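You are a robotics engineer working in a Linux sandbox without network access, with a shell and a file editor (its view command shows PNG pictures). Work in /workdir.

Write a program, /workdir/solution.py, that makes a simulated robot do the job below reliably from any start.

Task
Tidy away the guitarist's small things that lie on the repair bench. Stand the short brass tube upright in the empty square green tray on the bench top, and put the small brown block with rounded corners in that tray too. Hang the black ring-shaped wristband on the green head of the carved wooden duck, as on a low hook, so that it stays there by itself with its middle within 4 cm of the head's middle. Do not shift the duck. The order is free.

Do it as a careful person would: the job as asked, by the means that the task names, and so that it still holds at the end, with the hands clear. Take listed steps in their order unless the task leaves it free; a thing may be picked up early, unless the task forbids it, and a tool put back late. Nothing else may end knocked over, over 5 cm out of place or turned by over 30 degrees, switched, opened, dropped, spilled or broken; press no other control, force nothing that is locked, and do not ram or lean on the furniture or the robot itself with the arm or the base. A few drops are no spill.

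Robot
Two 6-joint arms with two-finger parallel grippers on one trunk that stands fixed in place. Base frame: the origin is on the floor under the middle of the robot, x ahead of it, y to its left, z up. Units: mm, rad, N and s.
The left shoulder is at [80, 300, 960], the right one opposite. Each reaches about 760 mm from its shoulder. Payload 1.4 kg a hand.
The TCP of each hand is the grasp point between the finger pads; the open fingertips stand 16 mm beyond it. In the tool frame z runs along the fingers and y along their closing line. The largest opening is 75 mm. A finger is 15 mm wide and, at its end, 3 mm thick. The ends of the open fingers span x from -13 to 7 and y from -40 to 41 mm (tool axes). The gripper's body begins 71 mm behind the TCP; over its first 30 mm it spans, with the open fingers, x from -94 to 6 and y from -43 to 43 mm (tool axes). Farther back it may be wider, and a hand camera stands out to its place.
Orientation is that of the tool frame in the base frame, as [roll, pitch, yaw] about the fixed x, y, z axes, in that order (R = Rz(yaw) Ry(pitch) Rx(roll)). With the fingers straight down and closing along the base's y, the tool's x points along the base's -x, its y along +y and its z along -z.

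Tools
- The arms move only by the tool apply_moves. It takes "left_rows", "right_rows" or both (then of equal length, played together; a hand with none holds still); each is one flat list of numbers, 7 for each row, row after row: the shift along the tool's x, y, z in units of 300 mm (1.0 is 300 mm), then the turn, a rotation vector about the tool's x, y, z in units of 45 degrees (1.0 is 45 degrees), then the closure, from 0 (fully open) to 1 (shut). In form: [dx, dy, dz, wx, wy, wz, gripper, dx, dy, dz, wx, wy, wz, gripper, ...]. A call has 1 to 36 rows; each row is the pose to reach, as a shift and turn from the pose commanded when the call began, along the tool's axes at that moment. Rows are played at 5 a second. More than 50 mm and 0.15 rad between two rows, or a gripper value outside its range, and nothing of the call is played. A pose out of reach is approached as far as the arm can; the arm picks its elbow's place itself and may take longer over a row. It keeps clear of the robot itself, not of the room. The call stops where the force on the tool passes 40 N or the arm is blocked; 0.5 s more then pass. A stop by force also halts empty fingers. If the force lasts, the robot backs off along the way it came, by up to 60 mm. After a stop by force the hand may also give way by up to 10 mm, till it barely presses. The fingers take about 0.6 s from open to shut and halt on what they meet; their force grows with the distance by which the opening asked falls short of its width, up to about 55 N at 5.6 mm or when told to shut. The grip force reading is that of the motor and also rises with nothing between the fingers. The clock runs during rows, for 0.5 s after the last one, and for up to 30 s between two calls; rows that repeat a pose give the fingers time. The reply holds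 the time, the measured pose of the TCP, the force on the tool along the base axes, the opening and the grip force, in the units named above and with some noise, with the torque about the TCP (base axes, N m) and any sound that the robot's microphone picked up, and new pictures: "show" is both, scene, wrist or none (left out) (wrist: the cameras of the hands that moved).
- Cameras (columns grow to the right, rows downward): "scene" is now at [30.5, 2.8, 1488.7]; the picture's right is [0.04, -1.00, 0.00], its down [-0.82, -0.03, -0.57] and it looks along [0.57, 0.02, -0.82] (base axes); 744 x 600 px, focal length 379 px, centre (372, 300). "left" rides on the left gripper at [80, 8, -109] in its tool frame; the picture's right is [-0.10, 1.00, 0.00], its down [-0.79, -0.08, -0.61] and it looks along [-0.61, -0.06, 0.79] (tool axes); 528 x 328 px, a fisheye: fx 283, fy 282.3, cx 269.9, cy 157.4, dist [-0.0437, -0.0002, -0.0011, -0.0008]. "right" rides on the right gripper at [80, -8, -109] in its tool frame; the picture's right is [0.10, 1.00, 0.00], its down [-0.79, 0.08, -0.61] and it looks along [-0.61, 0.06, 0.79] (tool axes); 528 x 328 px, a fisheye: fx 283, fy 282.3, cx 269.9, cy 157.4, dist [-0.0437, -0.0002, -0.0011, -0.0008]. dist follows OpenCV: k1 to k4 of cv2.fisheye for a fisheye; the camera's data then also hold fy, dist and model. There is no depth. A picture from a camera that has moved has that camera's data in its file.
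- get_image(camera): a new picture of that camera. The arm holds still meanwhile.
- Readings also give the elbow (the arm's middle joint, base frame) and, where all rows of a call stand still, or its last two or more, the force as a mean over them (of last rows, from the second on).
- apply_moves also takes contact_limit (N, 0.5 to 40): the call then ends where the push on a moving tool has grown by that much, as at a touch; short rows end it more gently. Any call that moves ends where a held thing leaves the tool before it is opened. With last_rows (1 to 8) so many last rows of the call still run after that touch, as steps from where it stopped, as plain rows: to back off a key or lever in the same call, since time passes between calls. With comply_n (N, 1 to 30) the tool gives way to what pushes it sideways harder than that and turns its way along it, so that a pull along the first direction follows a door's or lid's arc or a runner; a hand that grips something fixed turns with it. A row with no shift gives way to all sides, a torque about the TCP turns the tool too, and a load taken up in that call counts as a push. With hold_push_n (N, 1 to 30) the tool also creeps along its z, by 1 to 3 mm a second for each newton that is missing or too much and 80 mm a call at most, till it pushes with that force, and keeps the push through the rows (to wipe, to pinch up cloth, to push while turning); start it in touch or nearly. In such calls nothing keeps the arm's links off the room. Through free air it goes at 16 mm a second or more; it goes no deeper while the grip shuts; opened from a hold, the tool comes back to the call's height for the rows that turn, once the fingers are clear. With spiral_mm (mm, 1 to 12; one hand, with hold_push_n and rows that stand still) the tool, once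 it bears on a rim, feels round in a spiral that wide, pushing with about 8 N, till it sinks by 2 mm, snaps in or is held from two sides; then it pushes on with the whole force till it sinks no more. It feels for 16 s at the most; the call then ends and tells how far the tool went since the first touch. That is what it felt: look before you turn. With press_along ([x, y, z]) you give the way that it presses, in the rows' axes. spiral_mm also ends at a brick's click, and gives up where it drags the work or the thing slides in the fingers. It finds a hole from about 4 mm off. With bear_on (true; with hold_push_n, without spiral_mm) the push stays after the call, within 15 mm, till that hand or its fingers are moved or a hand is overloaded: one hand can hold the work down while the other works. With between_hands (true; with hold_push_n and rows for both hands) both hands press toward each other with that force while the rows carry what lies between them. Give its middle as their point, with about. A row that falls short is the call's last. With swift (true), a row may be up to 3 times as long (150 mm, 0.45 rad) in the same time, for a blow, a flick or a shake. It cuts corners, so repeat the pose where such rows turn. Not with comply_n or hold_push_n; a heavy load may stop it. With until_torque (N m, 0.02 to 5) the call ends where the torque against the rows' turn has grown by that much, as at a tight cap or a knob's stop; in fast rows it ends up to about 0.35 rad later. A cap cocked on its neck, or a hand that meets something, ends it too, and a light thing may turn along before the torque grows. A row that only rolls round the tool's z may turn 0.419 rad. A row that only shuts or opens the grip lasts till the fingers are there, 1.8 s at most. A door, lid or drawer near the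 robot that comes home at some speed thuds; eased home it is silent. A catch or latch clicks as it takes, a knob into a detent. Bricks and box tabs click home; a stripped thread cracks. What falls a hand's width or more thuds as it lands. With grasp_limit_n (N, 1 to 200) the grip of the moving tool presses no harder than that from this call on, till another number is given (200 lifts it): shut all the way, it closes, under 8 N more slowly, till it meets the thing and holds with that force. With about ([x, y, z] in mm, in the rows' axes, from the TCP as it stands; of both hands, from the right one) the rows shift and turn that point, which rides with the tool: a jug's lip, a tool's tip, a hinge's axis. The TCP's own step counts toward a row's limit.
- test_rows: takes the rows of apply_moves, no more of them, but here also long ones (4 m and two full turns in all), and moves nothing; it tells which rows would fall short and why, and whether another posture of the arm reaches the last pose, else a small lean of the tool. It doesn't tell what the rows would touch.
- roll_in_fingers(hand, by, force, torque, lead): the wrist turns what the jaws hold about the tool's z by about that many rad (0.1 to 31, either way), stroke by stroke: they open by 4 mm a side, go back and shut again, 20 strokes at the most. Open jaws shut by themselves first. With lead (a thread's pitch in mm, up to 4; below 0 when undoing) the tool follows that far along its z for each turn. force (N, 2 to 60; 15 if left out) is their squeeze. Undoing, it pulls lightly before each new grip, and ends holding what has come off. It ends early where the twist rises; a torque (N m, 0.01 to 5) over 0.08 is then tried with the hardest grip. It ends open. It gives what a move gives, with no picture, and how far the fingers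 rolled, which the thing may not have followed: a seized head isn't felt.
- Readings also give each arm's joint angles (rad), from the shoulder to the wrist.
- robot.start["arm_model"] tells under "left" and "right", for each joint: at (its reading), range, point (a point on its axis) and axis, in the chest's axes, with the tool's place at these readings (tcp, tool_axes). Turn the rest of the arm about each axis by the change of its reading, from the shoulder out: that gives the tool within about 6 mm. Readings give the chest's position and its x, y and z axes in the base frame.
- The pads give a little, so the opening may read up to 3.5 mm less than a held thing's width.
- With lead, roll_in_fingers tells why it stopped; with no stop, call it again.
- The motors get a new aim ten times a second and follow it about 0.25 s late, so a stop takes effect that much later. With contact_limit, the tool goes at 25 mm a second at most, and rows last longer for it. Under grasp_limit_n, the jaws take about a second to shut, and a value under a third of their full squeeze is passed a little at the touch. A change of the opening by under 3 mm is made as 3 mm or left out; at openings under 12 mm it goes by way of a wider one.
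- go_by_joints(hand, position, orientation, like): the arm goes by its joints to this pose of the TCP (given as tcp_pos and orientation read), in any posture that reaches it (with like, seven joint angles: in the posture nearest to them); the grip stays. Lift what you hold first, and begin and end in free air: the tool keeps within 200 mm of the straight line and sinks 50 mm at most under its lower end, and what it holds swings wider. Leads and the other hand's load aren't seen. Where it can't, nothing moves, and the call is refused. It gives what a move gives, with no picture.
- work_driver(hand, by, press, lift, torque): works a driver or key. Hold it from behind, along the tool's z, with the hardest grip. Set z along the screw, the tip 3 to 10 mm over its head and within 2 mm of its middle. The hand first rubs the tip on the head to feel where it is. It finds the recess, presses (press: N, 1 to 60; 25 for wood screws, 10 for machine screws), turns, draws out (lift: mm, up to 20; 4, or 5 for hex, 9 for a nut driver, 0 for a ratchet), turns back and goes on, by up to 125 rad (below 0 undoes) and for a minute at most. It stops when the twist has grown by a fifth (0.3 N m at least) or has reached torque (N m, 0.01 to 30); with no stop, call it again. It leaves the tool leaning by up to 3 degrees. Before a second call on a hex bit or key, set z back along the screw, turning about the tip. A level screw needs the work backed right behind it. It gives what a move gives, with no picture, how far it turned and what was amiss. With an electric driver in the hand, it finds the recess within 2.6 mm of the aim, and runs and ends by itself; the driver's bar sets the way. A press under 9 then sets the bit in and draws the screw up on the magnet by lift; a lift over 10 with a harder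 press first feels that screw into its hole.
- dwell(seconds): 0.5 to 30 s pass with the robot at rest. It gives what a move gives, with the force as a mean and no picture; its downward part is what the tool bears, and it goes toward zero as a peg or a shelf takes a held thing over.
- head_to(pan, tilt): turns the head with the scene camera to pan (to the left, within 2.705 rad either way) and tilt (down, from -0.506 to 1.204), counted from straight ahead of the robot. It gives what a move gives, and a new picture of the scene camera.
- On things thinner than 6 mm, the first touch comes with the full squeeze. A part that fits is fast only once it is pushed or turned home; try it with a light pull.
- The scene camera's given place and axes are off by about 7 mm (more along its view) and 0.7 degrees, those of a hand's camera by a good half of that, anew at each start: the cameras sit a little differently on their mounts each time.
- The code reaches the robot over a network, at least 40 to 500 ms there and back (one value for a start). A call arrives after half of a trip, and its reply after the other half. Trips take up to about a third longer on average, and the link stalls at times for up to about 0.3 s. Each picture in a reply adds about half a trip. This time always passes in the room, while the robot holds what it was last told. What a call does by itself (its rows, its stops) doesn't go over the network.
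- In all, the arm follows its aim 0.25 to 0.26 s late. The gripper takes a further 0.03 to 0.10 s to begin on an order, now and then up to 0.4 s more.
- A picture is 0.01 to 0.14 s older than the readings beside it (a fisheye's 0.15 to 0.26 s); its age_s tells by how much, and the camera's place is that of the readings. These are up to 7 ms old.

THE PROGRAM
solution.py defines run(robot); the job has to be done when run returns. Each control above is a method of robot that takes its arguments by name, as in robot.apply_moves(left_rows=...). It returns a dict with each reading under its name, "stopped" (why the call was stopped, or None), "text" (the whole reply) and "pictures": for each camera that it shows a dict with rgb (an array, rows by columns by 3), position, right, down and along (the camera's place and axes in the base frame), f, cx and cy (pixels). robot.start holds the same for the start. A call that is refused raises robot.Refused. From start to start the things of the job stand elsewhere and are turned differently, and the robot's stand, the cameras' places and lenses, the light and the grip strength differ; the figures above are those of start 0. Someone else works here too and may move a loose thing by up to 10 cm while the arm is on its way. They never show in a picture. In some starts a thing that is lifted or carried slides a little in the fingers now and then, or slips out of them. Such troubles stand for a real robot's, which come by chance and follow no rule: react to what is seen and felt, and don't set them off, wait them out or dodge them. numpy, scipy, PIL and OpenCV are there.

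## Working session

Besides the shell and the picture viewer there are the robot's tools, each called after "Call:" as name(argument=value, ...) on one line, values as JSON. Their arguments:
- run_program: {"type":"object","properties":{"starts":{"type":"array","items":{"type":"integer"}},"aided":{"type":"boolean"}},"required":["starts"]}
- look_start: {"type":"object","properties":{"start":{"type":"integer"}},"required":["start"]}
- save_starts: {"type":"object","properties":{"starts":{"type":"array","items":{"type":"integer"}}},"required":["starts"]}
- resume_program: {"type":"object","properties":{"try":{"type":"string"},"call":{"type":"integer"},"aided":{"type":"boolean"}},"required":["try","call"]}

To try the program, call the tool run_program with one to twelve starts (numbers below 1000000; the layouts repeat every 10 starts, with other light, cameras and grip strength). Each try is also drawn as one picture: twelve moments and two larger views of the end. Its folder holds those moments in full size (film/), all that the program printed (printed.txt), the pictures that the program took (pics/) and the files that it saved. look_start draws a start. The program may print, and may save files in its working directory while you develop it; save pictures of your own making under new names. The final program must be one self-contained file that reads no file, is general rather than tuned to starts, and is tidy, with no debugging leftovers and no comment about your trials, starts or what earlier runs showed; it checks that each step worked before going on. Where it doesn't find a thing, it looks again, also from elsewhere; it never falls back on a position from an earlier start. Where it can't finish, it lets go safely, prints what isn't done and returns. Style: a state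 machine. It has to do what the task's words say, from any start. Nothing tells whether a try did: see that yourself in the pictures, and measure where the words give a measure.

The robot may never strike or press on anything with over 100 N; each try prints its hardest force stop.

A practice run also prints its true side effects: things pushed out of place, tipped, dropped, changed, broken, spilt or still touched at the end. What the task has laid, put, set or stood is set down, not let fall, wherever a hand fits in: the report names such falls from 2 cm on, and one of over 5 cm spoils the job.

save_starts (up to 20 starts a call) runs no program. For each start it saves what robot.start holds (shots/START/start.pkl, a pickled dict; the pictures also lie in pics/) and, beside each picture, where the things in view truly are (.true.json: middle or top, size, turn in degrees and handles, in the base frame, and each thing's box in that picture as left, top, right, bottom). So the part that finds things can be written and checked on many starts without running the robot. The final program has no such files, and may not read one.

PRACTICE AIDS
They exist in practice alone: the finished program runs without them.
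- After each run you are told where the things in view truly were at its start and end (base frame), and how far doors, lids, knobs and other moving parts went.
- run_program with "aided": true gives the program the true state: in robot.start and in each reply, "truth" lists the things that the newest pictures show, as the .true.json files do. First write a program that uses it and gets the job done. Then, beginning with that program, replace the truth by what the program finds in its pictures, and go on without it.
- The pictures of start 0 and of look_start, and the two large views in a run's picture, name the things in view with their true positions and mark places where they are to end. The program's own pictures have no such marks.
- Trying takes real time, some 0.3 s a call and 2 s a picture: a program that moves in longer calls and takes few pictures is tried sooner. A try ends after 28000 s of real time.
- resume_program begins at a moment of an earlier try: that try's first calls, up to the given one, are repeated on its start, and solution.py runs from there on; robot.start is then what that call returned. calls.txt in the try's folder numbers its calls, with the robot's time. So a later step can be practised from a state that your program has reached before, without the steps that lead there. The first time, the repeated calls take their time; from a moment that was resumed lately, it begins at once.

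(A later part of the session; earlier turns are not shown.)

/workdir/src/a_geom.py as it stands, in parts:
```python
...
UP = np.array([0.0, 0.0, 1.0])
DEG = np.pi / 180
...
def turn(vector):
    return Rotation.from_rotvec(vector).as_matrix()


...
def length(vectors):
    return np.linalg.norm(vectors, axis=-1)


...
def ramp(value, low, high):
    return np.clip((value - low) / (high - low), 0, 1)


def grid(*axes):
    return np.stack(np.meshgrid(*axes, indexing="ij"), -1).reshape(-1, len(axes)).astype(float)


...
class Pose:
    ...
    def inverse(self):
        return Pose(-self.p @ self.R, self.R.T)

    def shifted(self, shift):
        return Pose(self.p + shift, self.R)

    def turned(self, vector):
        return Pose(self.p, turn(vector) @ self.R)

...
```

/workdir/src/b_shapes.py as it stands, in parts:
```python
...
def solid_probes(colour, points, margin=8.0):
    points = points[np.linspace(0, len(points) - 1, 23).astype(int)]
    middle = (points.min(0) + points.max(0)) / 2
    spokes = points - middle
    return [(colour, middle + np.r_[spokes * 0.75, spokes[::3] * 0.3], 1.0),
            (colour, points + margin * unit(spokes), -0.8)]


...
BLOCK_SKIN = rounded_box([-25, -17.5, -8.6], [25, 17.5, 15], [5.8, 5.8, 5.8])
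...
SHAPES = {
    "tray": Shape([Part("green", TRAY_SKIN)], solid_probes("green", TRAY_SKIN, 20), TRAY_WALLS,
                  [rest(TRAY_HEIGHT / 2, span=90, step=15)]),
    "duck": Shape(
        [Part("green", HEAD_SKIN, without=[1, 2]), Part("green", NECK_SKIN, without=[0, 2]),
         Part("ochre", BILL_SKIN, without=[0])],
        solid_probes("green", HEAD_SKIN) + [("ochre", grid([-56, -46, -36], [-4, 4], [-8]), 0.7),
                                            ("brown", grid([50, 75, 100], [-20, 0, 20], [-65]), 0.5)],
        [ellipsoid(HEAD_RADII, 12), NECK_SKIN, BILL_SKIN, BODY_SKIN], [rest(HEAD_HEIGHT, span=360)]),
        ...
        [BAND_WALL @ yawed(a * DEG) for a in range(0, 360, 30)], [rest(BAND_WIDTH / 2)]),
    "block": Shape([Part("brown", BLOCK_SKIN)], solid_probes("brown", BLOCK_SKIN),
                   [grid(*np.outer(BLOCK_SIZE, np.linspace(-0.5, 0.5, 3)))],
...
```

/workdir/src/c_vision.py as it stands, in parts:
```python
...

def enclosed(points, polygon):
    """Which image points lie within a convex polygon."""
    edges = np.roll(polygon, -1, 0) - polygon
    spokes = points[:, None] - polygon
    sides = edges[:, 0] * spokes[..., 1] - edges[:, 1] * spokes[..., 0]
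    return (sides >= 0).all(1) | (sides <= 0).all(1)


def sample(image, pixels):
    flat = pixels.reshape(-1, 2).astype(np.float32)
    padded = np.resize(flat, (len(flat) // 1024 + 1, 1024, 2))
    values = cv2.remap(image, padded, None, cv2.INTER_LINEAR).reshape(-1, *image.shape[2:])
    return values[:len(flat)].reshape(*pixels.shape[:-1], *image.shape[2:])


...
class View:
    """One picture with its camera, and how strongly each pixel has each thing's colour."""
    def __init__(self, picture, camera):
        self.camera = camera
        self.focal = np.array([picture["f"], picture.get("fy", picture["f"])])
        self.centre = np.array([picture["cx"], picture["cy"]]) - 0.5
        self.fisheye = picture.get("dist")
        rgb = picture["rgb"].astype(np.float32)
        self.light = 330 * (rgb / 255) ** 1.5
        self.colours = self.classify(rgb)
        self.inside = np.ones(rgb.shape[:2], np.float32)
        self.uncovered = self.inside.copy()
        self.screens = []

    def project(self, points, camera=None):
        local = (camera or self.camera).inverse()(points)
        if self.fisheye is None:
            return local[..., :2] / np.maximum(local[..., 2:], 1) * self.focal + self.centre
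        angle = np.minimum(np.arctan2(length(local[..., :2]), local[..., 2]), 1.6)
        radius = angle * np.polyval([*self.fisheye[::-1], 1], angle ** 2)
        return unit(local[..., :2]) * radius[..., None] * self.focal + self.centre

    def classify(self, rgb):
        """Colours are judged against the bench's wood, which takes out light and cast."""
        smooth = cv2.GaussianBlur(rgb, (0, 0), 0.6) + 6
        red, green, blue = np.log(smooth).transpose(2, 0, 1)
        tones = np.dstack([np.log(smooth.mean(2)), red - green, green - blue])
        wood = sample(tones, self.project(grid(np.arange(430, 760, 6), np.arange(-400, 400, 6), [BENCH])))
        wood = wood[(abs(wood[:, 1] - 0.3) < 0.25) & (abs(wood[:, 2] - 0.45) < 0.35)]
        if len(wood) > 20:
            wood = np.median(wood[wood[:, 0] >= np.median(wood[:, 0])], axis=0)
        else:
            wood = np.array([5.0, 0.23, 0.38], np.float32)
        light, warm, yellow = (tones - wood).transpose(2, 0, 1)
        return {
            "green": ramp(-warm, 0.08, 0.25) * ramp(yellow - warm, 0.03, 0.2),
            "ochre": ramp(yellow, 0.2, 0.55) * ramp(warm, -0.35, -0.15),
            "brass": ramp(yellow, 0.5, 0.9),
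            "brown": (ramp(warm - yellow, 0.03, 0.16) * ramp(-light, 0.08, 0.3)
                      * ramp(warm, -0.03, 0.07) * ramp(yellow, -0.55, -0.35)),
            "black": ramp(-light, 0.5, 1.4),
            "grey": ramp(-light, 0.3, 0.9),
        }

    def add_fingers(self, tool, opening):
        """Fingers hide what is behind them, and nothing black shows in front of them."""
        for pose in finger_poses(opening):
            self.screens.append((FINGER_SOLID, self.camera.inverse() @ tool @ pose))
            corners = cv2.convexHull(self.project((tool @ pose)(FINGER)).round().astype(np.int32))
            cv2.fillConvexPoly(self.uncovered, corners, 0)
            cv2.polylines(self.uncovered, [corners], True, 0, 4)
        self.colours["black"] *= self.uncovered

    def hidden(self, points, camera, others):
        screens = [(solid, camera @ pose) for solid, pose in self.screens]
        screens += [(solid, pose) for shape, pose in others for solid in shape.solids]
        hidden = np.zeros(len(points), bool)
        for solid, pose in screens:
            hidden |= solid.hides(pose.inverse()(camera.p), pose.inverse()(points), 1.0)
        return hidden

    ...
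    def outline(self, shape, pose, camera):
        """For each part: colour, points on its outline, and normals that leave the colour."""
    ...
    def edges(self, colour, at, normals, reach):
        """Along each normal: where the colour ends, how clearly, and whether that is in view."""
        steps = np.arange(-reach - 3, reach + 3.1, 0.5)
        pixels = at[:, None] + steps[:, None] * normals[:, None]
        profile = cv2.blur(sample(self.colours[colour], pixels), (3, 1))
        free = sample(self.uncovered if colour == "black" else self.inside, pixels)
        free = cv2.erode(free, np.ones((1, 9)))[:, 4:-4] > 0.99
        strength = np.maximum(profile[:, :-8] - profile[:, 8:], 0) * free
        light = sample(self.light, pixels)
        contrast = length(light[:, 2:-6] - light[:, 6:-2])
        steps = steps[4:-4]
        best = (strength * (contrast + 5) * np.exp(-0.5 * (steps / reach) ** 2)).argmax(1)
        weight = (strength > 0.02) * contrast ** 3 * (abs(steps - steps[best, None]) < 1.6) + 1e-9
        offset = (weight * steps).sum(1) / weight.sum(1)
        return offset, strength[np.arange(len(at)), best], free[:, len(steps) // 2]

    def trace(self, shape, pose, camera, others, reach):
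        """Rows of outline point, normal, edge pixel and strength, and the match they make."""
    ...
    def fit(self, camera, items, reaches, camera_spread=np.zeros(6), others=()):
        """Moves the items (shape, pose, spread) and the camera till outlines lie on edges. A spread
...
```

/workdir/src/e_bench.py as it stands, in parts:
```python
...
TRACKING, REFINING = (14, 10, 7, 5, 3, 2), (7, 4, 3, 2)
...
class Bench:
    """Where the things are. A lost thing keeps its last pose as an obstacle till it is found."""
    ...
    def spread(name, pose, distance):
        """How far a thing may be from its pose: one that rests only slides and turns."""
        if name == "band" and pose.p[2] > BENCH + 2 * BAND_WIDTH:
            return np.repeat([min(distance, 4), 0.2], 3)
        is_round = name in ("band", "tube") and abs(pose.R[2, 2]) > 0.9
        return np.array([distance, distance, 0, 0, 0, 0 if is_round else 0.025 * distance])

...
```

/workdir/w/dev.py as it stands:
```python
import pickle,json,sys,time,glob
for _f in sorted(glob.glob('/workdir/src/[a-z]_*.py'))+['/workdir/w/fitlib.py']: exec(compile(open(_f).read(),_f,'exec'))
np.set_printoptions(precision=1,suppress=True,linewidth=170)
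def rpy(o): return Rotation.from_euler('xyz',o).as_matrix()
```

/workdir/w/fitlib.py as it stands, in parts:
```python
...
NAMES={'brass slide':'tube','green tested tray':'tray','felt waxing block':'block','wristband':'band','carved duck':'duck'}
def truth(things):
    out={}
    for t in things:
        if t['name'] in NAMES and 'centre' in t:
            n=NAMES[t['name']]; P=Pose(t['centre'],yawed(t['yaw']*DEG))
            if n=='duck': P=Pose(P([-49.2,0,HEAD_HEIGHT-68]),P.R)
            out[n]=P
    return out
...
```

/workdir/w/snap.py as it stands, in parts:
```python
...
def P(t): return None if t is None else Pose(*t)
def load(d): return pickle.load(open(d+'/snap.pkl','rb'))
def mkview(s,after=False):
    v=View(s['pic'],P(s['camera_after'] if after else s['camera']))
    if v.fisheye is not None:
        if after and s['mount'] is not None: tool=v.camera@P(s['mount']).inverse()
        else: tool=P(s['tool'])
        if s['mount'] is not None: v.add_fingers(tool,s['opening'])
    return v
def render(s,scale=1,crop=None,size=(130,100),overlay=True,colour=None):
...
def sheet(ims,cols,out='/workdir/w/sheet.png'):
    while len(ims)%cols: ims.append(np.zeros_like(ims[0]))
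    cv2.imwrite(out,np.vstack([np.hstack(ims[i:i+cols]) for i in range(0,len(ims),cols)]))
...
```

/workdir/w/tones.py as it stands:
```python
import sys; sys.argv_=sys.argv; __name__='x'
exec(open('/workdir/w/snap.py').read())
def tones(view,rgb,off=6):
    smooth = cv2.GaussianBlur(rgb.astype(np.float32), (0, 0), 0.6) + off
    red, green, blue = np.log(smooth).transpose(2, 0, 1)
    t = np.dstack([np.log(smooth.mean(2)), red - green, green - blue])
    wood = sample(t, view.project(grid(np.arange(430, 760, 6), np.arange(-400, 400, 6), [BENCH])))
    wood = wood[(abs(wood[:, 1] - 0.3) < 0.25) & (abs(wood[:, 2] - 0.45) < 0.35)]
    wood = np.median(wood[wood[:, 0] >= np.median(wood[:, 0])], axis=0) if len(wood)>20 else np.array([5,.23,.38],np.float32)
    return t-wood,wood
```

```bash
cd /workdir && sed -n 76,100p runs/012_start23/log.txt | cut -c1-200; sed -n 138,153p runs/012_start23/calls.txt | cut -c1-150; python3 - <<'EOF'
__name__='x'; exec(open('/workdir/w/snap.py').read())
S=load('runs/012_start23')
for i,s in enumerate(S):
    T=truth(s['truth'])
    if 'duck' in T: print(i,s['call'],T['duck'].p,s['after']['duck'][0],end='; ')
sheet([render(S[i],1.2) for i in (28,29,30,31)],2)
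EOF
ls runs/012_start23/film
```

```text
  318   TROUBLE Trouble('the left hand was stopped: stopped in row 4 (left hand): the force on the tool passed its limit at 42 N (the readings are from after the stop); the commanded pose is now the m
  318 RECOVER c151
  318 SURVEY c151
  326   look#30 c155 scene tray:0.88/1.0 duck:0.68/1.0 band:0.81/1.0 tube:0.45/1.0 block:0.55/0.3  4.0s
  326 CHOOSE c155
  326   plan band left band risk 0.29 open 34 at [551.1  70.6 867.2] lean 44 head 34 2.6s  
  326 APPROACH c155
  343   look#31 c159 d[-4.5 -1.  -1.9] 0.4 tray:0.86/0.3 band:0.86/1.0 block:0.51/1.0 LOST duck band@[583.4  47.1 857. ] e[  3.4 -12.9   0. ] 5.2s
  359   look#32 c167 d[-2.6  0.  -1. ] 0.1 band:0.78/1.0 block:0.35/1.0 LOST duck band@[580.4  46.1 857. ] e[  0.4 -13.9   0. ] 1.1s
  367   look#33 c172 d[-0.3  1.1  0.7] 0.2 band:0.70/0.9 block:0.30/1.0 LOST duck band@[579.4  45.8 857. ] e[ -0.6 -14.2   0. ] 1.0s
  367 GRASP c172
  371 LIFT c173
  374     grip [  2.5 -31.2  10.8] d [-1.6  1.3  1.8] [-0.3  0.3  0.8]  q0.00/0.0 w3.4 at [580.2  48.7 882.6] tilt1 ([581.0, 63.0, 882.0], 1)
  374   look#34 c176 d[-0.6 -0.1  0. ] 0.5 duck:0.40/0.7 block:0.58/1.0  1.1s
  374 CARRY c176
  384     grip [  2.4 -31.1  11.1] d [-0.   0.1  0.3] [-0.  -0.   0.3]  q0.00/0.0 w3.5 at [ 491.1  156.3 1009.3] tilt18 ([505.0, 156.0, 1008.0], 17)
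  384   look#35 c180 d[ 3.5 -0.1  0.2] 1.0 tray:0.86/0.6 duck:0.73/0.5 tube:0.47/0.7 block:0.31/0.6  duck@[467.5 178.2 965.3] e[-7.4  1.7  0. ] 1.3s
  384   plan band left duck risk 0.62 open 13 at [498.9 190.7 972.8] lean 26 head -43 1.4s err [16.8 -8.9 48.5]
  384 CARRY c180
  394     grip [  2.7 -31.   10.7] d [ 0.2  0.1 -0.4] [ 0.1 -0.1  0.4]  q0.00/0.0 w3.5 at [ 486.9  182.3 1007. ] tilt26 ([492.0, 188.0, 1004.0], 26)
  394   look#36 c186 d[ 0.9 -1.8 -0.7] 0.4 tray:0.90/0.8 duck:0.65/0.6 tube:0.50/0.8 block:0.26/1.0  duck@[470.4 168.6 965.3] e[-4.5 -8.   0. ] 0.1s
  400     grip [  2.7 -31.1  10.9] d [-0.  -0.1  0.2] [0.3 0.1 0.2]  q0.00/0.0 w3.5 at [484.  171.  992.8] tilt26 ([488.0, 180.0, 990.0], 25)
  400   look#37 c190 d[ 0.5 -0.   0.1] 0.2 tray:0.90/0.8 duck:0.56/0.6 tube:0.49/0.8 block:0.24/1.0  duck@[470.5 167.6 965.3] e[-4.4 -9.   0. ] 0.1s
  404     grip [  2.6 -31.1  11. ] d [-0.  -0.   0.1] [0.1 0.  0.2]  q0.00/0.0 w3.5 at [476.4 171.1 974.9] tilt26 ([480.0, 181.0, 972.0], 26)
  404   look#38 c193 d[-0.   0.2 -1.2] 0.2 tray:0.88/0.7 duck:0.52/0.8 tube:0.48/0.7 block:0.25/1.0  duck@[470.  167.2 965.3] e[-4.9 -9.4  0. ] 1.3s
138 293.2 s apply_moves
139 294.4 s apply_moves
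140 298.4 s apply_moves
141 300.6 s apply_moves
142 304.9 s apply_moves
143 306.7 s apply_moves
144 307.9 s apply_moves
145 309.1 s apply_moves
146 310.4 s apply_moves
147 311.6 s apply_moves
148 312.8 s apply_moves
149 313.8 s apply_moves
150 316.3 s apply_moves
151 317.8 s apply_moves
152 319.7 s apply_moves
153 320.9 s apply_moves
0 5 [513.8 250.  965.3] [502.4 237.3 965.3]; 1 9 [513.8 250.  965.3] [502.7 237.5 965.3]; 2 13 [513.8 250.  965.3] [502.7 237.5 965.3]; 3 16 [513.8 250.  965.3] [502.7 237.5 965.3]; 4 19 [513.8 250.  965.3] [502.7 237.5 965.3]; 5 27 [513.8 250.  965.3] [502.7 237.5 965.3]; 6 35 [513.8 250.  965.3] [502.7 237.5 965.3]; 7 43 [513.8 250.  965.3] [502.7 237.5 965.3]; 8 46 [513.8 250.  965.3] [502.7 237.5 965.3]; 9 50 [513.8 250.  965.3] [502.7 237.5 965.3]; 10 55 [513.8 250.  965.3] [502.7 237.5 965.3]; 11 59 [513.8 250.  965.3] [502.7 237.5 965.3]; 12 64 [513.8 250.  965.3] [502.7 237.5 965.3]; 13 67 [513.8 250.  965.3] [502.7 237.5 965.3]; 14 73 [513.8 250.  965.3] [502.7 237.5 965.3]; 15 79 [513.8 250.  965.3] [503.8 239.1 965.3]; 16 85 [513.8 250.  965.3] [503.8 239.1 965.3]; 17 88 [513.8 250.  965.3] [503.8 239.1 965.3]; 18 90 [513.8 250.  965.3] [503.8 239.1 965.3]; 19 93 [513.8 250.  965.3] [503.8 239.1 965.3]; 20 99 [513.8 250.  965.3] [505.3 236.4 965.3]; 21 104 [513.8 250.  965.3] [505.3 236.4 965.3]; 22 111 [513.8 250.  965.3] [505.3 236.4 965.3]; 23 115 [513.8 250.  965.3] [505.3 236.4 965.3]; 24 119 [513.8 250.  965.3] [505.3 236.4 965.3]; 25 123 [513.8 250.  965.3] [505.3 236.4 965.3]; 26 128 [513.8 250.  965.3] [505.3 236.4 965.3]; 27 133 [513.8 250.  965.3] [505.3 236.4 965.3]; 28 137 [513.8 250.  965.3] [505.3 236.4 965.3]; 29 149 [474.9 177.6 965.3] [505.3 236.4 965.3]; 30 155 [474.9 176.6 965.3] [468.7 164.7 965.3]; 31 159 [474.9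 176.6 965.3] [468.7 164.7 965.3]; 32 167 [474.9 176.6 965.3] [468.7 164.7 965.3]; 33 172 [474.9 176.6 965.3] [468.7 164.7 965.3]; 34 176 [474.9 176.6 965.3] [477.9 164.  965.3]; 35 180 [474.9 176.6 965.3] [467.5 178.2 965.3]; 36 186 [474.9 176.6 965.3] [470.4 168.6 965.3]; 37 190 [474.9 176.6 965.3] [470.5 167.6 965.3]; 38 193 [474.9 176.6 965.3] [470.  167.2 965.3]; 39 196 [474.9 176.6 965.3] [469.3 167.2 965.3]; 40 200 [474.9 176.6 965.3] [470.2 167.1 965.3]; 41 204 [474.9 176.6 965.3] [468.5 166.1 965.3]; 00_0s.png
01_24s.png
02_53s.png
03_71s.png
04_97s.png
05_121s.png
06_161s.png
07_205s.png
08_257s.png
09_305s.png
10_371s.png
11_423s.pngTraceback (most recent call last):
  File "<stdin>", line 6, in <module>
  File "<string>", line 28, in sheet
    return _nx.concatenate(arrs, 1, dtype=dtype, casting=casting)
           ~~~~~~~~~~~~~~~^^^^^^^^^^^^^^^^^^^^^^^^^^^^^^^^^^^^^^^
ValueError: all the input array dimensions except for the concatenation axis must match exactly, but along dimension 0, the array at index 0 has size 393 and the array at index 1 has size 394
```

View /workdir/w/sheet.png

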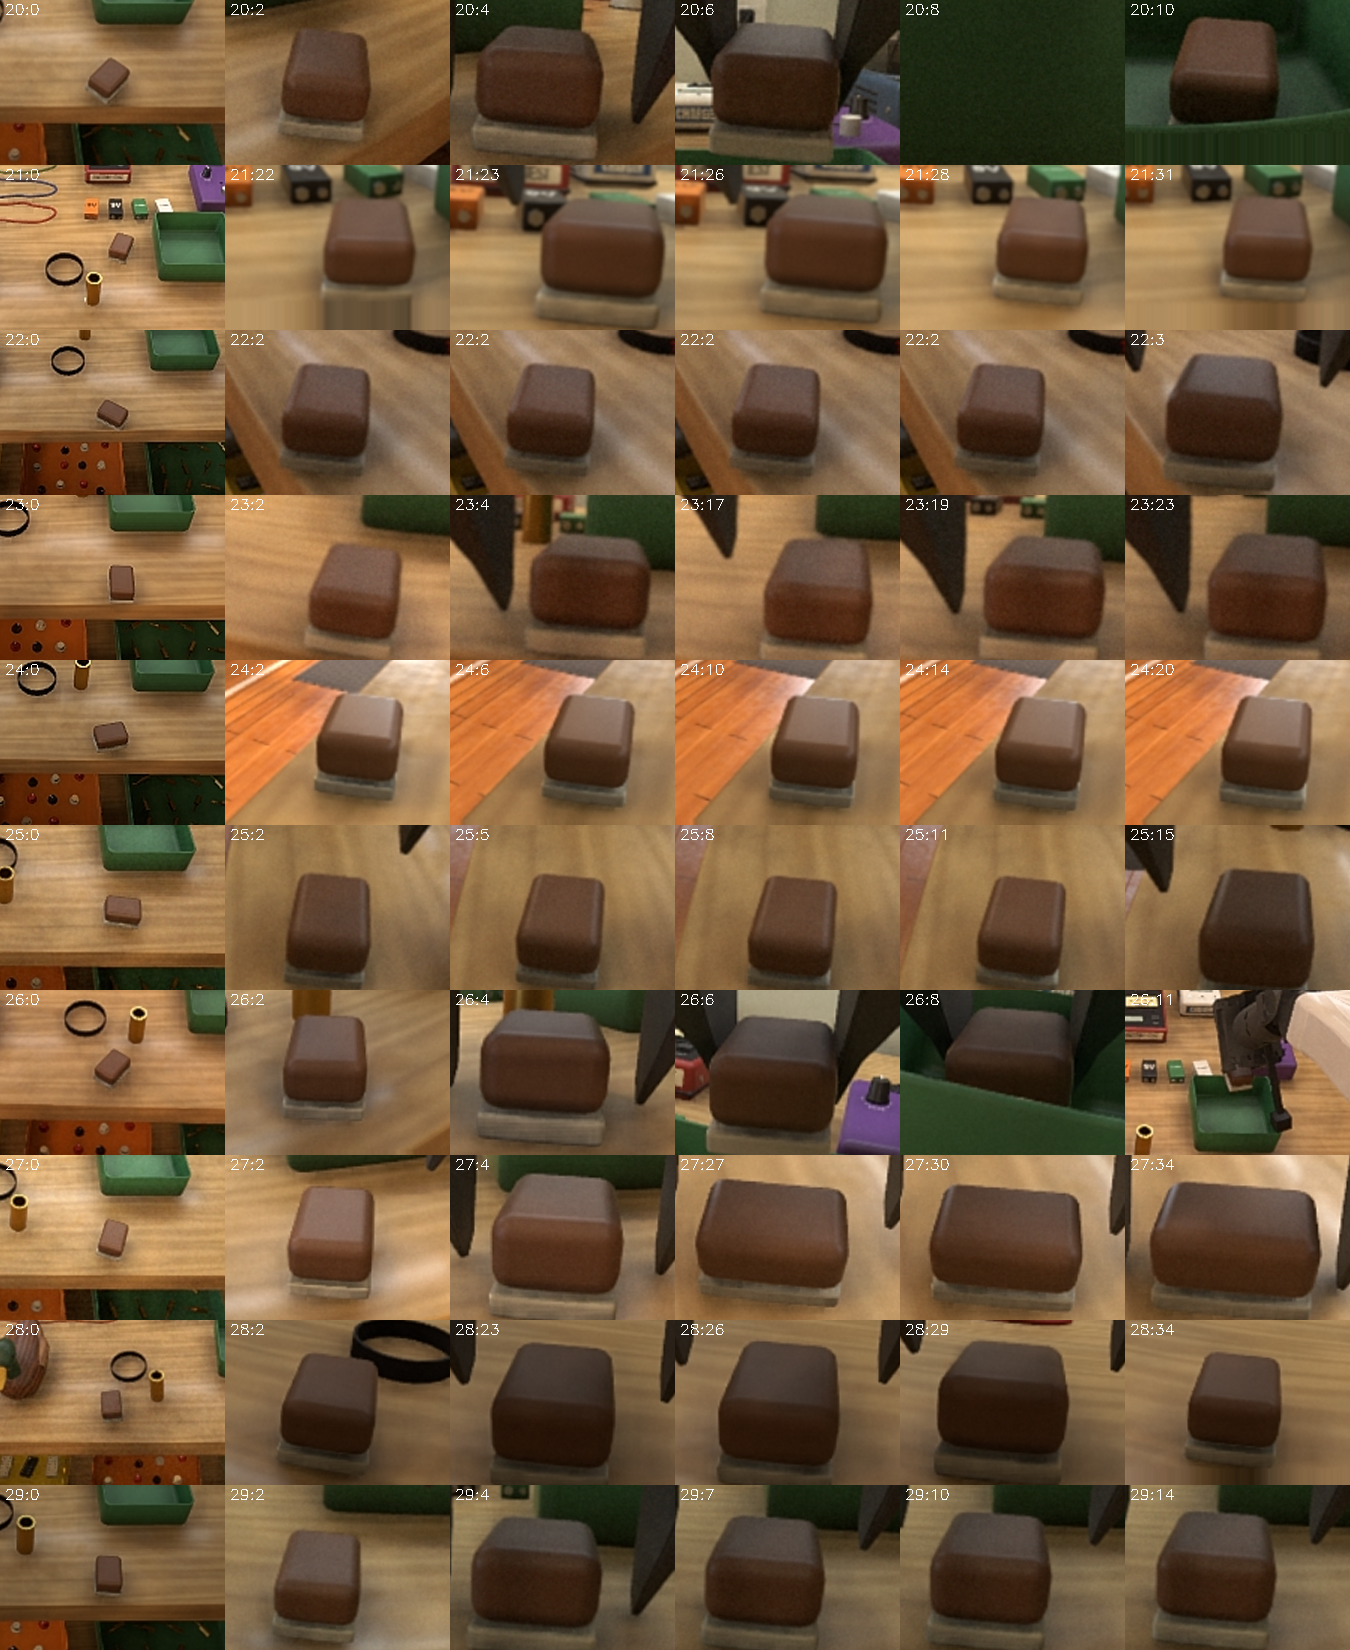

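```bash
cd /workdir
sed -i 's/^def sheet(ims,cols,out=.*$/&\n    ims=[cv2.resize(i,ims[0].shape[1::-1]) for i in ims]/' w/snap.py
python3 - <<'EOF'
__name__='x'; exec(open('/workdir/w/snap.py').read())
S=load('runs/012_start26')
for t in S[6]['truth'][:6]: print(t)
print([len(load(f'runs/012_start{s}')) for s in range(20,30)])
EOF
grep -h "grip" runs/012_start*/log.txt | sed 's/.*w\([0-9.]*\) at.*, \([0-9]*\))$/\1 \2/' | awk '{k=($1>30)?"block":($1>15)?"tube":"band"; a[k]=a[k]" "$2} END{for(k in a)print k,a[k]}'
```

```text
{'name': 'brass slide', 'centre': [547.0, -71.0, 880.0], 'size': [25.0, 25.0, 60.0], 'yaw': -101.0, 'tilt': 0, 'foot_top_z': [850.0, 910.0]}
{'name': 'green tested tray', 'top': [620.0, -220.0, 853.0], 'size': [118.0, 118.0], 'yaw': 0.0}
{'name': 'felt waxing block', 'centre': [638.0, -230.0, 944.0], 'size': [50.0, 35.0, 30.0], 'yaw': 8.0, 'tilt': 8, 'foot_top_z': [925.0, 963.0]}
{'name': 'wristband', 'centre': [580.0, 10.0, 857.0], 'size': [68.0, 65.0, 14.0], 'yaw': 0.0, 'tilt': 0, 'foot_top_z': [850.0, 864.0]}
{'name': 'carved duck', 'centre': [563.0, 200.0, 918.0], 'size': [223.0, 90.0, 136.0], 'yaw': 0.0, 'tilt': 0, 'foot_top_z': [850.0, 986.0]}
{'name': 'green tested tray', 'centre': [620.0, -220.0, 875.0], 'size': [130.0, 130.0, 50.0], 'yaw': 0.0, 'tilt': 0, 'foot_top_z': [850.0, 900.0]}
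[33, 33, 42, 42, 32, 37, 27, 53, 47, 52]
block  0 13 15 14 14 1 1 1 1 2 8 8 7
tube  0 2 1 1 1 1 0 2 4 3 2 2 0 1 1 27 28 17 17 10 10 11 3 3 3 29 38 34 34 1 2 2 1 1 0 2 3 3 0 1 2 1 0 1 2 0
band  4 11 16 15 16 1 20 19 19 20 1 17 26 25 26 25 2 22 23 23 23 24 2 21 21 21 21 4 14 18 18 18
```

```bash
cd /workdir && for s in 20 21 23 27 28 29; do echo == $s; grep -E "grip|RELEASE|LIFT" runs/012_start$s/log.txt | sed 's/q0.00.0.0 //; s/  */ /g' | cut -c1-150 | grep -vE "w[345]\.[0-9] "; done | head -70
```

```text
== 20
 54 LIFT c21
 57 grip [-3.4 0.3 14. ] d [-4. 0.3 13.2] [ 1.4 12.1 0.7] w34.6 at [ 468.4 -206.7 887.4] tilt12 ([454.0, -202.0, 895.0], 0)
 64 grip [-2.5 1. 18.4] d [1. 0.7 4.3] [-0.2 0.7 0.7] w34.6 at [ 646.5 -282.1 939.1] tilt1 ([624.0, -280.0, 939.0], 13)
 69 grip [-2.5 1. 18.4] d [0. 0. 0.] [0. 0. 0.] SAME w34.6 at [ 645.1 -287.9 878.6] tilt0 ([623.0, -286.0, 886.0], 15)
 73 grip [-2.5 1. 18.4] d [0. 0. 0.] [0. 0. 0.] SAME w34.6 at [ 643. -286.6 867. ] tilt0 ([621.0, -287.0, 875.0], 14)
 76 grip [-2.5 1. 18.4] d [0. 0. 0.] [0. 0. 0.] SAME w34.6 at [ 643.9 -282.7 867.9] tilt0 ([622.0, -283.0, 875.0], 14)
 76 RELEASE c38
 111 LIFT c61
 116 grip [10.5 0.5 6.3] d [ 0. 0.5 -0.3] [ 0.3 -0.8 -0.9] w24.2 at [660.4 -50.4 916. ] tilt2 ([655.0, -56.0, 916.0], 0)
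 123 grip [10.4 0.4 6.2] d [-0. -0.2 -0. ] [-0.7 -0.1 0.2] w24.2 at [ 658.2 -249.9 959.2] tilt1 ([652.0, -249.0, 962.0], 2)
 128 grip [9.7 0.1 6.8] d [-0.7 -0.3 0.6] [-0.1 -0. -0. ] w24.2 at [ 657. -253.1 896.4] tilt0 ([650.0, -251.0, 897.0], 1)
 136 grip [9.7 0.1 6.8] d [0. 0. 0.] [0. 0. 0.] SAME w24.2 at [ 656. -256. 894.4] tilt0 ([649.0, -257.0, 895.0], 1)
 142 grip [ 9.4 -0. 7.1] d [-0.3 -0.1 0.2] [ 0.2 -0.2 -0.3] w24.2 at [ 657.9 -252.3 895.8] tilt0 ([650.0, -253.0, 898.0], 1)
 148 grip [ 9.4 -0. 7.1] d [0. 0. 0.] [0. 0. 0.] SAME w24.2 at [ 660.3 -250.3 882.5] tilt0 ([652.0, -249.0, 884.0], 1)
 148 RELEASE c90
 205 LIFT c122
 216 grip [ 1.3 -31. 12.4] d [1.2 0.5 1.7] [-2.5 -4.3 2.3] q0.48/0.0 w2.6 at [ 532.3 160.3 1006.9] tilt12 ([531.0, 149.0, 1010.0], 11)
 220 grip [ 1.3 -31.1 12.5] d [ 0.1 -0. 0.1] [0.3 0.1 0.2] q0.47/0.0 w2.6 at [525.1 160.9 994.4] tilt16 ([522.0, 153.0, 993.0], 16)
 224 grip [ 1.2 -31.2 12.8] d [-0.1 -0.2 0.3] [ 0.1 -0.4 0.4] w2.6 at [521.2 161.5 977.5] tilt15 ([518.0, 154.0, 974.0], 15)
 230 grip [ 1.3 -31.1 12.6] d [ 0.1 0.1 -0.2] [0.1 0.2 0.2] w2.6 at [517. 160.7 963.4] tilt16 ([514.0, 154.0, 962.0], 16)
 230 RELEASE c138
== 21
 48 LIFT c23
 52 grip [7.7 0.6 3.4] d [ 1. 0.6 -1. ] [-0.1 -0.7 0.1] w22.5 at [512.4 -54. 911.4] tilt1 ([515.0, -41.0, 911.0], 0)
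 58 grip [8.3 0.8 6.6] d [0.6 0.2 3.3] [-0.5 1.8 0.5] w22.5 at [ 639.1 -235.3 955.7] tilt2 ([641.0, -222.0, 955.0], 2)
 65 grip [8.3 0.8 6.6] d [0. 0. 0.] [0. 0. 0.] SAME w22.5 at [ 634.2 -234.7 892.6] tilt0 ([636.0, -223.0, 894.0], 4)
 73 grip [5.1 0.4 9.5] d [-3.2 -0.4 2.9] [ 0.3 -1.3 -0.4] w22.5 at [ 638.4 -231.7 895.8] tilt1 ([635.0, -217.0, 896.0], 3)
 79 grip [ 4.6 0.4 10. ] d [-0.5 -0. 0.5] [-0.2 0. 0.2] w22.5 at [ 636.1 -233.9 895.3] tilt0 ([632.0, -219.0, 897.0], 2)
 87 grip [ 4.6 0.4 10. ] d [0. 0. 0.] [0. 0. 0.] SAME w22.5 at [ 634.6 -235.6 881.9] tilt0 ([631.0, -222.0, 884.0], 2)
 87 RELEASE c49
 133 LIFT c70
 157 RELEASE c91
== 23
 97 LIFT c47
 100 grip [4.7 0.2 2.8] d [-0.7 0.2 0.1] [-0.8 -0.5 1.1] w22.6 at [625.3 -81.4 905.2] tilt1 ([643.0, -66.0, 904.0], 1)
 108 grip [4.8 0.3 2.5] d [ 0.1 0.1 -0.3] [ 0.6 -0.7 -0.7] w22.6 at [ 632.6 -186.8 955.2] tilt1 ([647.0, -164.0, 956.0], 2)
 115 grip [4.8 0.3 2.5] d [0. 0. 0.] [0. 0. 0.] SAME w22.6 at [ 635.3 -194.5 895.7] tilt0 ([649.0, -173.0, 897.0], 2)
 121 grip [4.8 0.3 2.5] d [0. 0. 0.] [0. 0. 0.] SAME w22.6 at [ 637.3 -192.7 882.7] tilt1 ([652.0, -175.0, 884.0], 1)
 126 grip [4.8 0.3 2.5] d [0. 0. 0.] [0. 0. 0.] SAME w22.6 at [ 634.4 -187.8 882.7] tilt0 ([649.0, -169.0, 884.0], 1)
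 126 RELEASE c67
 257 LIFT c116
 261 grip [0.8 0.1 1. ] d [ 0.2 0.1 -1.9] [-0.5 -0.4 -0.6] w34.6 at [ 437. -125.6 897.8] tilt0 ([447.0, -112.0, 895.0], 1)
 268 grip [0.8 0.1 1. ] d [0. 0. 0.] [0. 0. 0.] SAME w34.6 at [ 593. -182.9 941.7] tilt0 ([600.0, -162.0, 939.0], 1)
 275 grip [0.8 0.1 1. ] d [0. 0. 0.] [0. 0. 0.] SAME w34.6 at [ 594.9 -187.2 880.8] tilt0 ([605.0, -171.0, 878.0], 1)
 282 grip [0.8 0.1 1. ] d [0. 0. 0.] [0. 0. 0.] SAME w34.6 at [ 593.6 -186.3 869.1] tilt0 ([604.0, -172.0, 869.0], 1)
 282 RELEASE c133
 371 LIFT c173
 409 RELEASE c196
== 27
 93 LIFT c48
 96 grip [7.9 0.2 6.6] d [ 0.2 0.2 -0.8] [-0.7 -0.9 0.2] w23.9 at [451.5 -25.8 912.5] tilt1 ([454.0, -25.0, 911.0], 0)
 103 grip [9.8 0.5 5.1] d [ 1.9 0.3 -1.6] [ 0.3 -1.4 -0.9] w22.5 at [ 583.5 -221.8 956.4] tilt1 ([586.0, -227.0, 956.0], 2)
 108 grip [9.9 0.1 5. ] d [ 0.1 -0.4 -0. ] [-0.2 -0.9 0.4] w22.5 at [ 584.9 -218. 894. ] tilt1 ([586.0, -222.0, 895.0], 3)
 113 grip [10.2 -0. 5. ] d [ 0.2 -0.2 0. ] [ 0.1 -3.2 -0.1] w22.5 at [ 588.3 -215.4 882.2] tilt4 ([590.0, -218.0, 885.0], 3)
 113 RELEASE c64
 163 LIFT c92
 200 RELEASE c113
== 28
 66 LIFT c28
 70 grip [8.2 0.4 5. ] d [ 0. 0.4 -0.4] [-1.5 1.3 -0.1] w23.7 at [506.2 4.8 912.3] tilt2 ([513.0, 4.0, 911.0], 0)
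 78 grip [8.1 0.4 5.1] d [-0.1 0. 0.1] [ 0.3 0.4 -0. ] w23.7 at [ 632.9 -169.3 958.7] tilt1 ([644.0, -164.0, 960.0], 1)
 83 grip [4.7 0.6 7.6] d [-3.4 0.2 2.5] [-0.6 -2.7 0.8] w23.7 at [ 628.8 -175.1 896.6] tilt3 ([635.0, -171.0, 896.0], 2)
 89 grip [4.7 0.6 7.6] d [0. 0. 0.] [0. 0. 0.] SAME w23.7 at [ 627.2 -173.7 882. ] tilt0 ([634.0, -170.0, 885.0], 1)
 89 RELEASE c42
 138 LIFT c66
 163 RELEASE c83
== 29
 387 LIFT c163
 390 grip [7.4 0.2 6. ] d [0.1 0.2 0. ] [-0. -1.7 0.3] w22.7 at [514.1 -32.9 913.5] tilt2 ([517.0, -41.0, 912.0], 0)
```

```bash
cd /workdir && cat > w/label.py <<'EOF'
# true camera + true poses for each logged look -> w/labels.pkl
__name__='x'; exec(open('/workdir/w/snap.py').read())
import os
def label(s):
    T=truth(s['truth']); A={n:P(p) for n,p in s['after'].items()}
    tilt={NAMES[t['name']]:t['tilt'] for t in s['truth'] if t['name'] in NAMES and 'centre' in t}
    v=mkview(s,True); cam=v.camera
    held=s['held'] if v.fisheye is not None else None
    ok=[n for n in T if n in A and n!=s['held'] and length(A[n].p-T[n].p)<30]
    if not ok: return None
    w=np.array([1/length(T[n].p-cam.p)**3*(v.trace(SHAPES[n],A[n],cam,[],2)[1].visible+.01) for n in ok]); off=sum(wi*(T[n].p-A[n].p) for wi,n in zip(w,ok))/w.sum()*[1,1,0]
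    cam=cam.shifted(off); names=[n for n in T if n!=s['held']]; items=[]
    for n in names:
        p=T[n]; sp=np.array([.5,.5,.3,0,0,.01])
        if n=='band' and p.p[2]>900:
            p=Pose(p.p,A[n].R if n in A and A[n].p[2]>900 else turn([0,25*DEG,0])); sp=np.array([1,1,1,.2,.2,0])
        elif n in('tube','block') and p.p[2] in (884,869): p=p.shifted([0,0,-.5])
        items.append((SHAPES[n],p,sp))
    if held: v.screens+=[(so,P(s['mount']).inverse()@P(s['grip'])) for so in SHAPES[held].solids]
    cam,ms=v.fit(cam,items,(10,7,5,3,2,2),np.repeat([5,1*DEG],3))
    out=dict(camera=(cam.p,cam.R),poses={n:(m.pose.p,m.pose.R) for n,m in zip(names,ms)},q={n:(m.quality,m.visible) for n,m in zip(names,ms)})
    if held and held in T: out['held_centre']=(cam@P(s['mount']).inverse()).inverse()(T[held].p); out['held_tilt']=tilt[held]; out['held_yaw']=T[held].R
    return out
if 1:
    L=pickle.load(open('w/labels.pkl','rb')) if os.path.exists('w/labels.pkl') and 'redo' not in sys.argv else {}
    for d in sorted(glob.glob('runs/*/snap.pkl')):
        d=os.path.dirname(d)
        if (d,0) in L: continue
        S=load(d)
        if not S or not S[0]['truth']: continue
        for i,s in enumerate(S[:37] if '011_' in d else S): L[d,i]=label(s)
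    pickle.dump(L,open('w/labels.pkl','wb')); print(len(L),sum(l is None for l in L.values()))
EOF
time python3 w/label.py
cat > w/data.py <<'EOF'
__name__='x'; exec(open('/workdir/w/tones.py').read())
LABELS=pickle.load(open('/workdir/w/labels.pkl','rb')); _S={}
def snap(d,i):
    if d not in _S: _S[d]=load('/workdir/'+d)
    return _S[d][i]
def tview(d,i):
    s=snap(d,i); l=LABELS[d,i]; v=View(s['pic'],P(l['camera']))
    if v.fisheye is not None and s['mount'] is not None: v.add_fingers(v.camera@P(s['mount']).inverse(),s['opening'])
    return s,l,v,{n:P(p) for n,p in l['poses'].items()}
def cases(pat=''):
    for (d,i),l in LABELS.items():
        if l and pat in d: yield (d,i)+tview(d,i)
def hold(s,v):
    if s['held'] and v.fisheye is not None: v.screens+=[(so,P(s['mount']).inverse()@P(s['grip'])) for so in SHAPES[s['held']].solids]
EOF
cat > w/t5.py <<'EOF'
exec(open('/workdir/w/data.py').read())
E={}
for d,i,s,l,v,T in cases():
    if v.fisheye is None and s['held']: continue
    t,_=tones(v,s['pic']['rgb']); hold(s,v)
    for n,p in T.items():
        oth=[(SHAPES[m],q) for m,q in T.items() if m!=n]
        for col,X,nr in v.outline(SHAPES[n],p,v.camera):
            at=v.project(p(X)); ok=~v.hidden(p(X),v.camera,oth)&(sample(v.inside,at+3*nr)>.99)&(sample(v.inside,at-3*nr)>.99)
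            if col=='black': ok&=sample(v.uncovered,at)>.99
            if ok.sum()>5:
                key=n+('_hung' if n=='band' and p.p[2]>900 else '')+':'+col
                E.setdefault(key,[]).append(np.c_[sample(t,at-2*nr),sample(t,at+2*nr),np.full(len(at),v.fisheye is None)][ok][::2])
E={k:np.concatenate(x) for k,x in E.items()}; pickle.dump(E,open('w/edges.pkl','wb'))
np.set_printoptions(precision=2)
for k,x in E.items():
    print(k,len(x)); 
    for nm,y in (('in',x[:,:3]),('step',x[:,:3]-x[:,3:6])): print('   ',nm,*np.percentile(y,[3,15,50,85,97],axis=0).T)
EOF
python3 w/t5.py
```

```text
435 0
tube:brass 7671
    in [-1.72 -1.44 -0.9  -0.65 -0.39] [-0.59 -0.35  0.21  0.29  0.33] [0.01 0.34 0.68 0.93 1.14]
    step [-1.24 -0.87 -0.57  0.14  1.18] [-0.4  -0.05  0.21  0.29  0.42] [-0.05  0.25  0.64  0.88  1.06]
tube:black 1565
    in [-2.87 -2.55 -2.2  -1.65 -1.22] [-0.19  0.02  0.24  0.46  0.63] [-0.25 -0.    0.23  0.45  0.62]
    step [-2.54 -2.22 -1.66 -0.72 -0.01] [-0.07  0.06  0.3   0.54  0.69] [-0.73 -0.37  0.01  0.36  0.63]
block:brown 9241
    in [-1.4  -1.2  -0.82 -0.47 -0.26] [-0.08  0.    0.1   0.23  0.3 ] [-0.21 -0.15 -0.02  0.17  0.34]
    step [-1.04 -0.8  -0.51 -0.21  0.78] [-0.03  0.03  0.13  0.26  0.42] [-0.4  -0.14  0.03  0.24  0.38]
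band:black 8481
    in [-2.41 -2.18 -1.76 -1.18 -0.72] [-0.1  -0.03  0.09  0.25  0.53] [-0.26 -0.15  0.02  0.19  0.33]
    step [-2.23 -1.89 -1.49 -0.98 -0.32] [-0.1  -0.02  0.08  0.24  0.51] [-0.21 -0.11  0.05  0.19  0.3 ]
duck:green 5220
    in [-1.78 -1.54 -1.13 -0.66 -0.28] [-0.35 -0.31 -0.24 -0.09  0.08] [-0.26 -0.15  0.    0.22  0.48]
    step [-1.36 -0.9  -0.48  0.03  0.89] [-0.48 -0.36 -0.2  -0.04  0.06] [-0.2  -0.08  0.1   0.28  0.44]
duck:ochre 2401
    in [-1.01 -0.61 -0.3  -0.15 -0.07] [0.   0.08 0.11 0.18 0.33] [0.01 0.3  0.54 0.78 1.17]
    step [-0.56 -0.25  0.06  0.89  1.34] [-0.25 -0.1   0.09  0.2   0.33] [-0.2   0.01  0.35  0.71  1.06]
tray:green 15971
    in [-1.92 -1.42 -1.   -0.64 -0.41] [-0.71 -0.59 -0.4  -0.2  -0.09] [-0.11  0.01  0.17  0.39  0.55]
    step [-1.24 -0.98 -0.59 -0.13  0.38] [-0.79 -0.59 -0.36 -0.19 -0.08] [-0.09  0.05  0.21  0.42  0.75]
band_hung:black 1743
    in [-2.41 -1.88 -1.54 -1.25 -0.97] [-0.14 -0.09 -0.01  0.14  0.56] [-0.29 -0.24 -0.15  0.06  0.22]
    step [-2.16 -1.53 -0.68  0.07  0.84] [-0.2  -0.07  0.08  0.25  0.61] [-0.44 -0.27 -0.04  0.11  0.28]
real	0m45.427s
user	0m44.664s
sys	0m0.926s
```

```bash
cd /workdir && cp -r src w/src_v1 && python3 - <<'EOF'
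s=open('src/c_vision.py').read()
s=s.replace('''def enclosed(points''','''# How the tones (light, warm, yellow) change from the surroundings into each colour.
CONTRASTS = {"green": (-0.8, -5, 1), "ochre": (0.5, 1, 2.5), "brass": (0, 0, 2), "brown": (-2, 5, -2),
             "black": (-1.5, 0, 0), "grey": (-2, 0, 0)}


def enclosed(points''')
a=s.index('        light, warm, yellow = (tones - wood)'); b=s.index('    def add_fingers')
s=s[:a]+'''        return tones - wood

    def classify(self):
        light, warm, yellow = self.tones.transpose(2, 0, 1)
        return {
            "green": ramp(-warm, 0.03, 0.18) * ramp(yellow - warm, 0, 0.15),
            "ochre": ramp(yellow, 0.15, 0.4) * ramp(warm, -0.1, 0) * ramp(light, -1.2, -0.8),
            "brass": ramp(yellow, 0.25, 0.6),
            "brown": ramp(-light, 0.05, 0.25) * ramp(warm, -0.25, -0.1) * ramp(-yellow, -0.55, -0.35),
            "reddish": ramp(warm - yellow, 0.03, 0.16) * ramp(-light, 0.08, 0.3) * ramp(warm, -0.03, 0.07),
            "black": ramp(-light, 0.6, 1.3),
            "grey": ramp(-light, 0.3, 0.9),
        }

'''+s[b:]
s=s.replace('''    def classify(self, rgb):
        """Colours are judged against the bench's wood, which takes out light and cast."""''','''    def balanced(self, rgb):
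        """Each pixel's tones, counted from the bench's wood, which takes out light and cast."""''')
s=s.replace("        self.colours = self.classify(rgb)\n","        self.tones = self.balanced(rgb)\n        self.colours = self.classify()\n")
s=s.replace('''        profile = cv2.blur(sample(self.colours[colour], pixels), (3, 1))
''','''        coloured = cv2.blur(sample(self.colours[colour], pixels), (3, 1))
        profile = cv2.blur(sample(self.tones, pixels) @ CONTRASTS[colour], (3, 1))
''')
s=s.replace("np.maximum(profile[:, :-8] - profile[:, 8:], 0) * free","coloured[:, :-8] * ramp(profile[:, :-8] - profile[:, 8:], 0.2, 1) * free")
open('src/c_vision.py','w').write(s)
s=open('src/b_shapes.py').read()
s=s.replace('solid_probes("brown", BLOCK_SKIN)','solid_probes("reddish", BLOCK_SKIN)').replace('("brown", grid([50','("reddish", grid([50')
open('src/b_shapes.py','w').write(s)
EOF
cat > w/ev1.py <<'EOF'
# tracking: quality + error from a perturbed start; quality of wrong places
exec(open('/workdir/w/data.py').read())
from multiprocessing import Pool
def one(key):
    rng=np.random.default_rng(key[1]); s,l,v,T=tview(*key); out=[]
    if v.fisheye is None and s['held']: return out
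    hold(s,v)
    for n,p in T.items():
        oth=[(SHAPES[m],q) for m,q in T.items() if m!=n]
        m0=v.trace(SHAPES[n],p,v.camera,oth,2)[1]
        if m0.visible<.3: continue
        tag=n+('_hung' if n=='band' and p.p[2]>900 else '_tray' if n in('tube','block') and 'tray' in T and length(p.p-T['tray'].p)<60 else '')+('/scene' if v.fisheye is None else '/wrist')
        st=p.shifted(np.r_[rng.normal(0,3,2),0]).turned(UP*rng.normal(0,.05))
        _,(m,)=v.fit(v.camera,[(SHAPES[n],st,Bench.spread(n,p,10))],TRACKING,others=oth)
        f=[]
        for k in range(2):
            a=rng.uniform(0,7); st=p.shifted(np.array([np.cos(a),np.sin(a),0])*rng.uniform(15,80))
            _,(w,)=v.fit(v.camera,[(SHAPES[n],st,Bench.spread(n,p,10))],TRACKING,others=oth)
            f.append(w.quality if length(w.pose.p-p.p)>8 and w.visible>.3 else 0)
        out.append((tag,key,m.quality,m.visible,length(m.pose.p-p.p),max(f),length(p.p-v.camera.p)))
    return out
import types; sys.modules['x']=sys.modules['__main__']
with Pool(2) as pool: R=sum(pool.map(one,[k for k,l in LABELS.items() if l and (len(sys.argv)<2 or sys.argv[1] in k[0])]),[])
pickle.dump(R,open('w/ev1.pkl','wb')); np.set_printoptions(precision=2)
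for tag in sorted({r[0] for r in R}):
    X=np.array([r[2:] for r in R if r[0]==tag])
    print(f'{tag:18}{len(X):4} q',np.percentile(X[:,0],[0,3,15,50]),'err',np.percentile(X[:,2],[50,90,100]).round(1),'false',np.percentile(X[:,3],[50,90,97,100]))
EOF
time python3 w/ev1.py
```

```text
band/scene          49 q [0.65 0.68 0.7  0.77] err [0.3 0.4 0.7] false [0.08 0.16 0.23 0.3 ]
band/wrist         165 q [0.71 0.77 0.83 0.9 ] err [0.2 0.4 1.2] false [0.1  0.24 0.33 0.52]
band_hung/scene     26 q [0.65 0.66 0.7  0.72] err [1.5 2.9 4.3] false [0.11 0.38 0.5  0.57]
band_hung/wrist     38 q [0.12 0.16 0.41 0.54] err [2.5 6.9 9.2] false [0.27 0.69 0.7  0.72]
block/scene         68 q [0.81 0.81 0.82 0.87] err [0.5 0.8 1. ] false [0.09 0.32 0.38 0.43]
block/wrist        180 q [0.3  0.59 0.7  0.79] err [0.6 2.4 8.3] false [0.14 0.32 0.43 0.64]
block_tray/scene     7 q [0.63 0.63 0.65 0.79] err [1.4 1.9 2. ] false [0.22 0.51 0.52 0.52]
block_tray/wrist    19 q [0.67 0.68 0.7  0.75] err [0.9 1.7 2.4] false [0.01 0.3  0.35 0.38]
duck/scene          75 q [0.66 0.69 0.71 0.76] err [0.5 0.7 1. ] false [0.   0.16 0.23 0.34]
duck/wrist         140 q [0.   0.01 0.38 0.6 ] err [ 1.   5.7 10.5] false [0.04 0.48 0.58 0.67]
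tray/scene          75 q [0.88 0.88 0.91 0.92] err [0.3 0.4 0.5] false [0.   0.34 0.37 0.4 ]
tray/wrist         288 q [0.59 0.66 0.76 0.85] err [ 0.3  1.1 19. ] false [0.27 0.5  0.6  0.82]
tube/scene          45 q [0.73 0.73 0.74 0.76] err [0.3 0.4 1.6] false [0.06 0.27 0.29 0.31]
tube/wrist         130 q [0.16 0.41 0.62 0.77] err [ 0.3  2.4 12.3] false [0.09 0.49 0.67 0.8 ]
tube_tray/scene     30 q [0.7  0.7  0.71 0.77] err [0.7 0.9 1.1] false [0.14 0.35 0.38 0.38]
tube_tray/wrist    107 q [0.   0.33 0.49 0.61] err [ 1.1  6.5 13.3] false [0.13 0.55 0.64 0.76]
real	0m37.935s
user	1m9.596s
sys	0m1.780s
```

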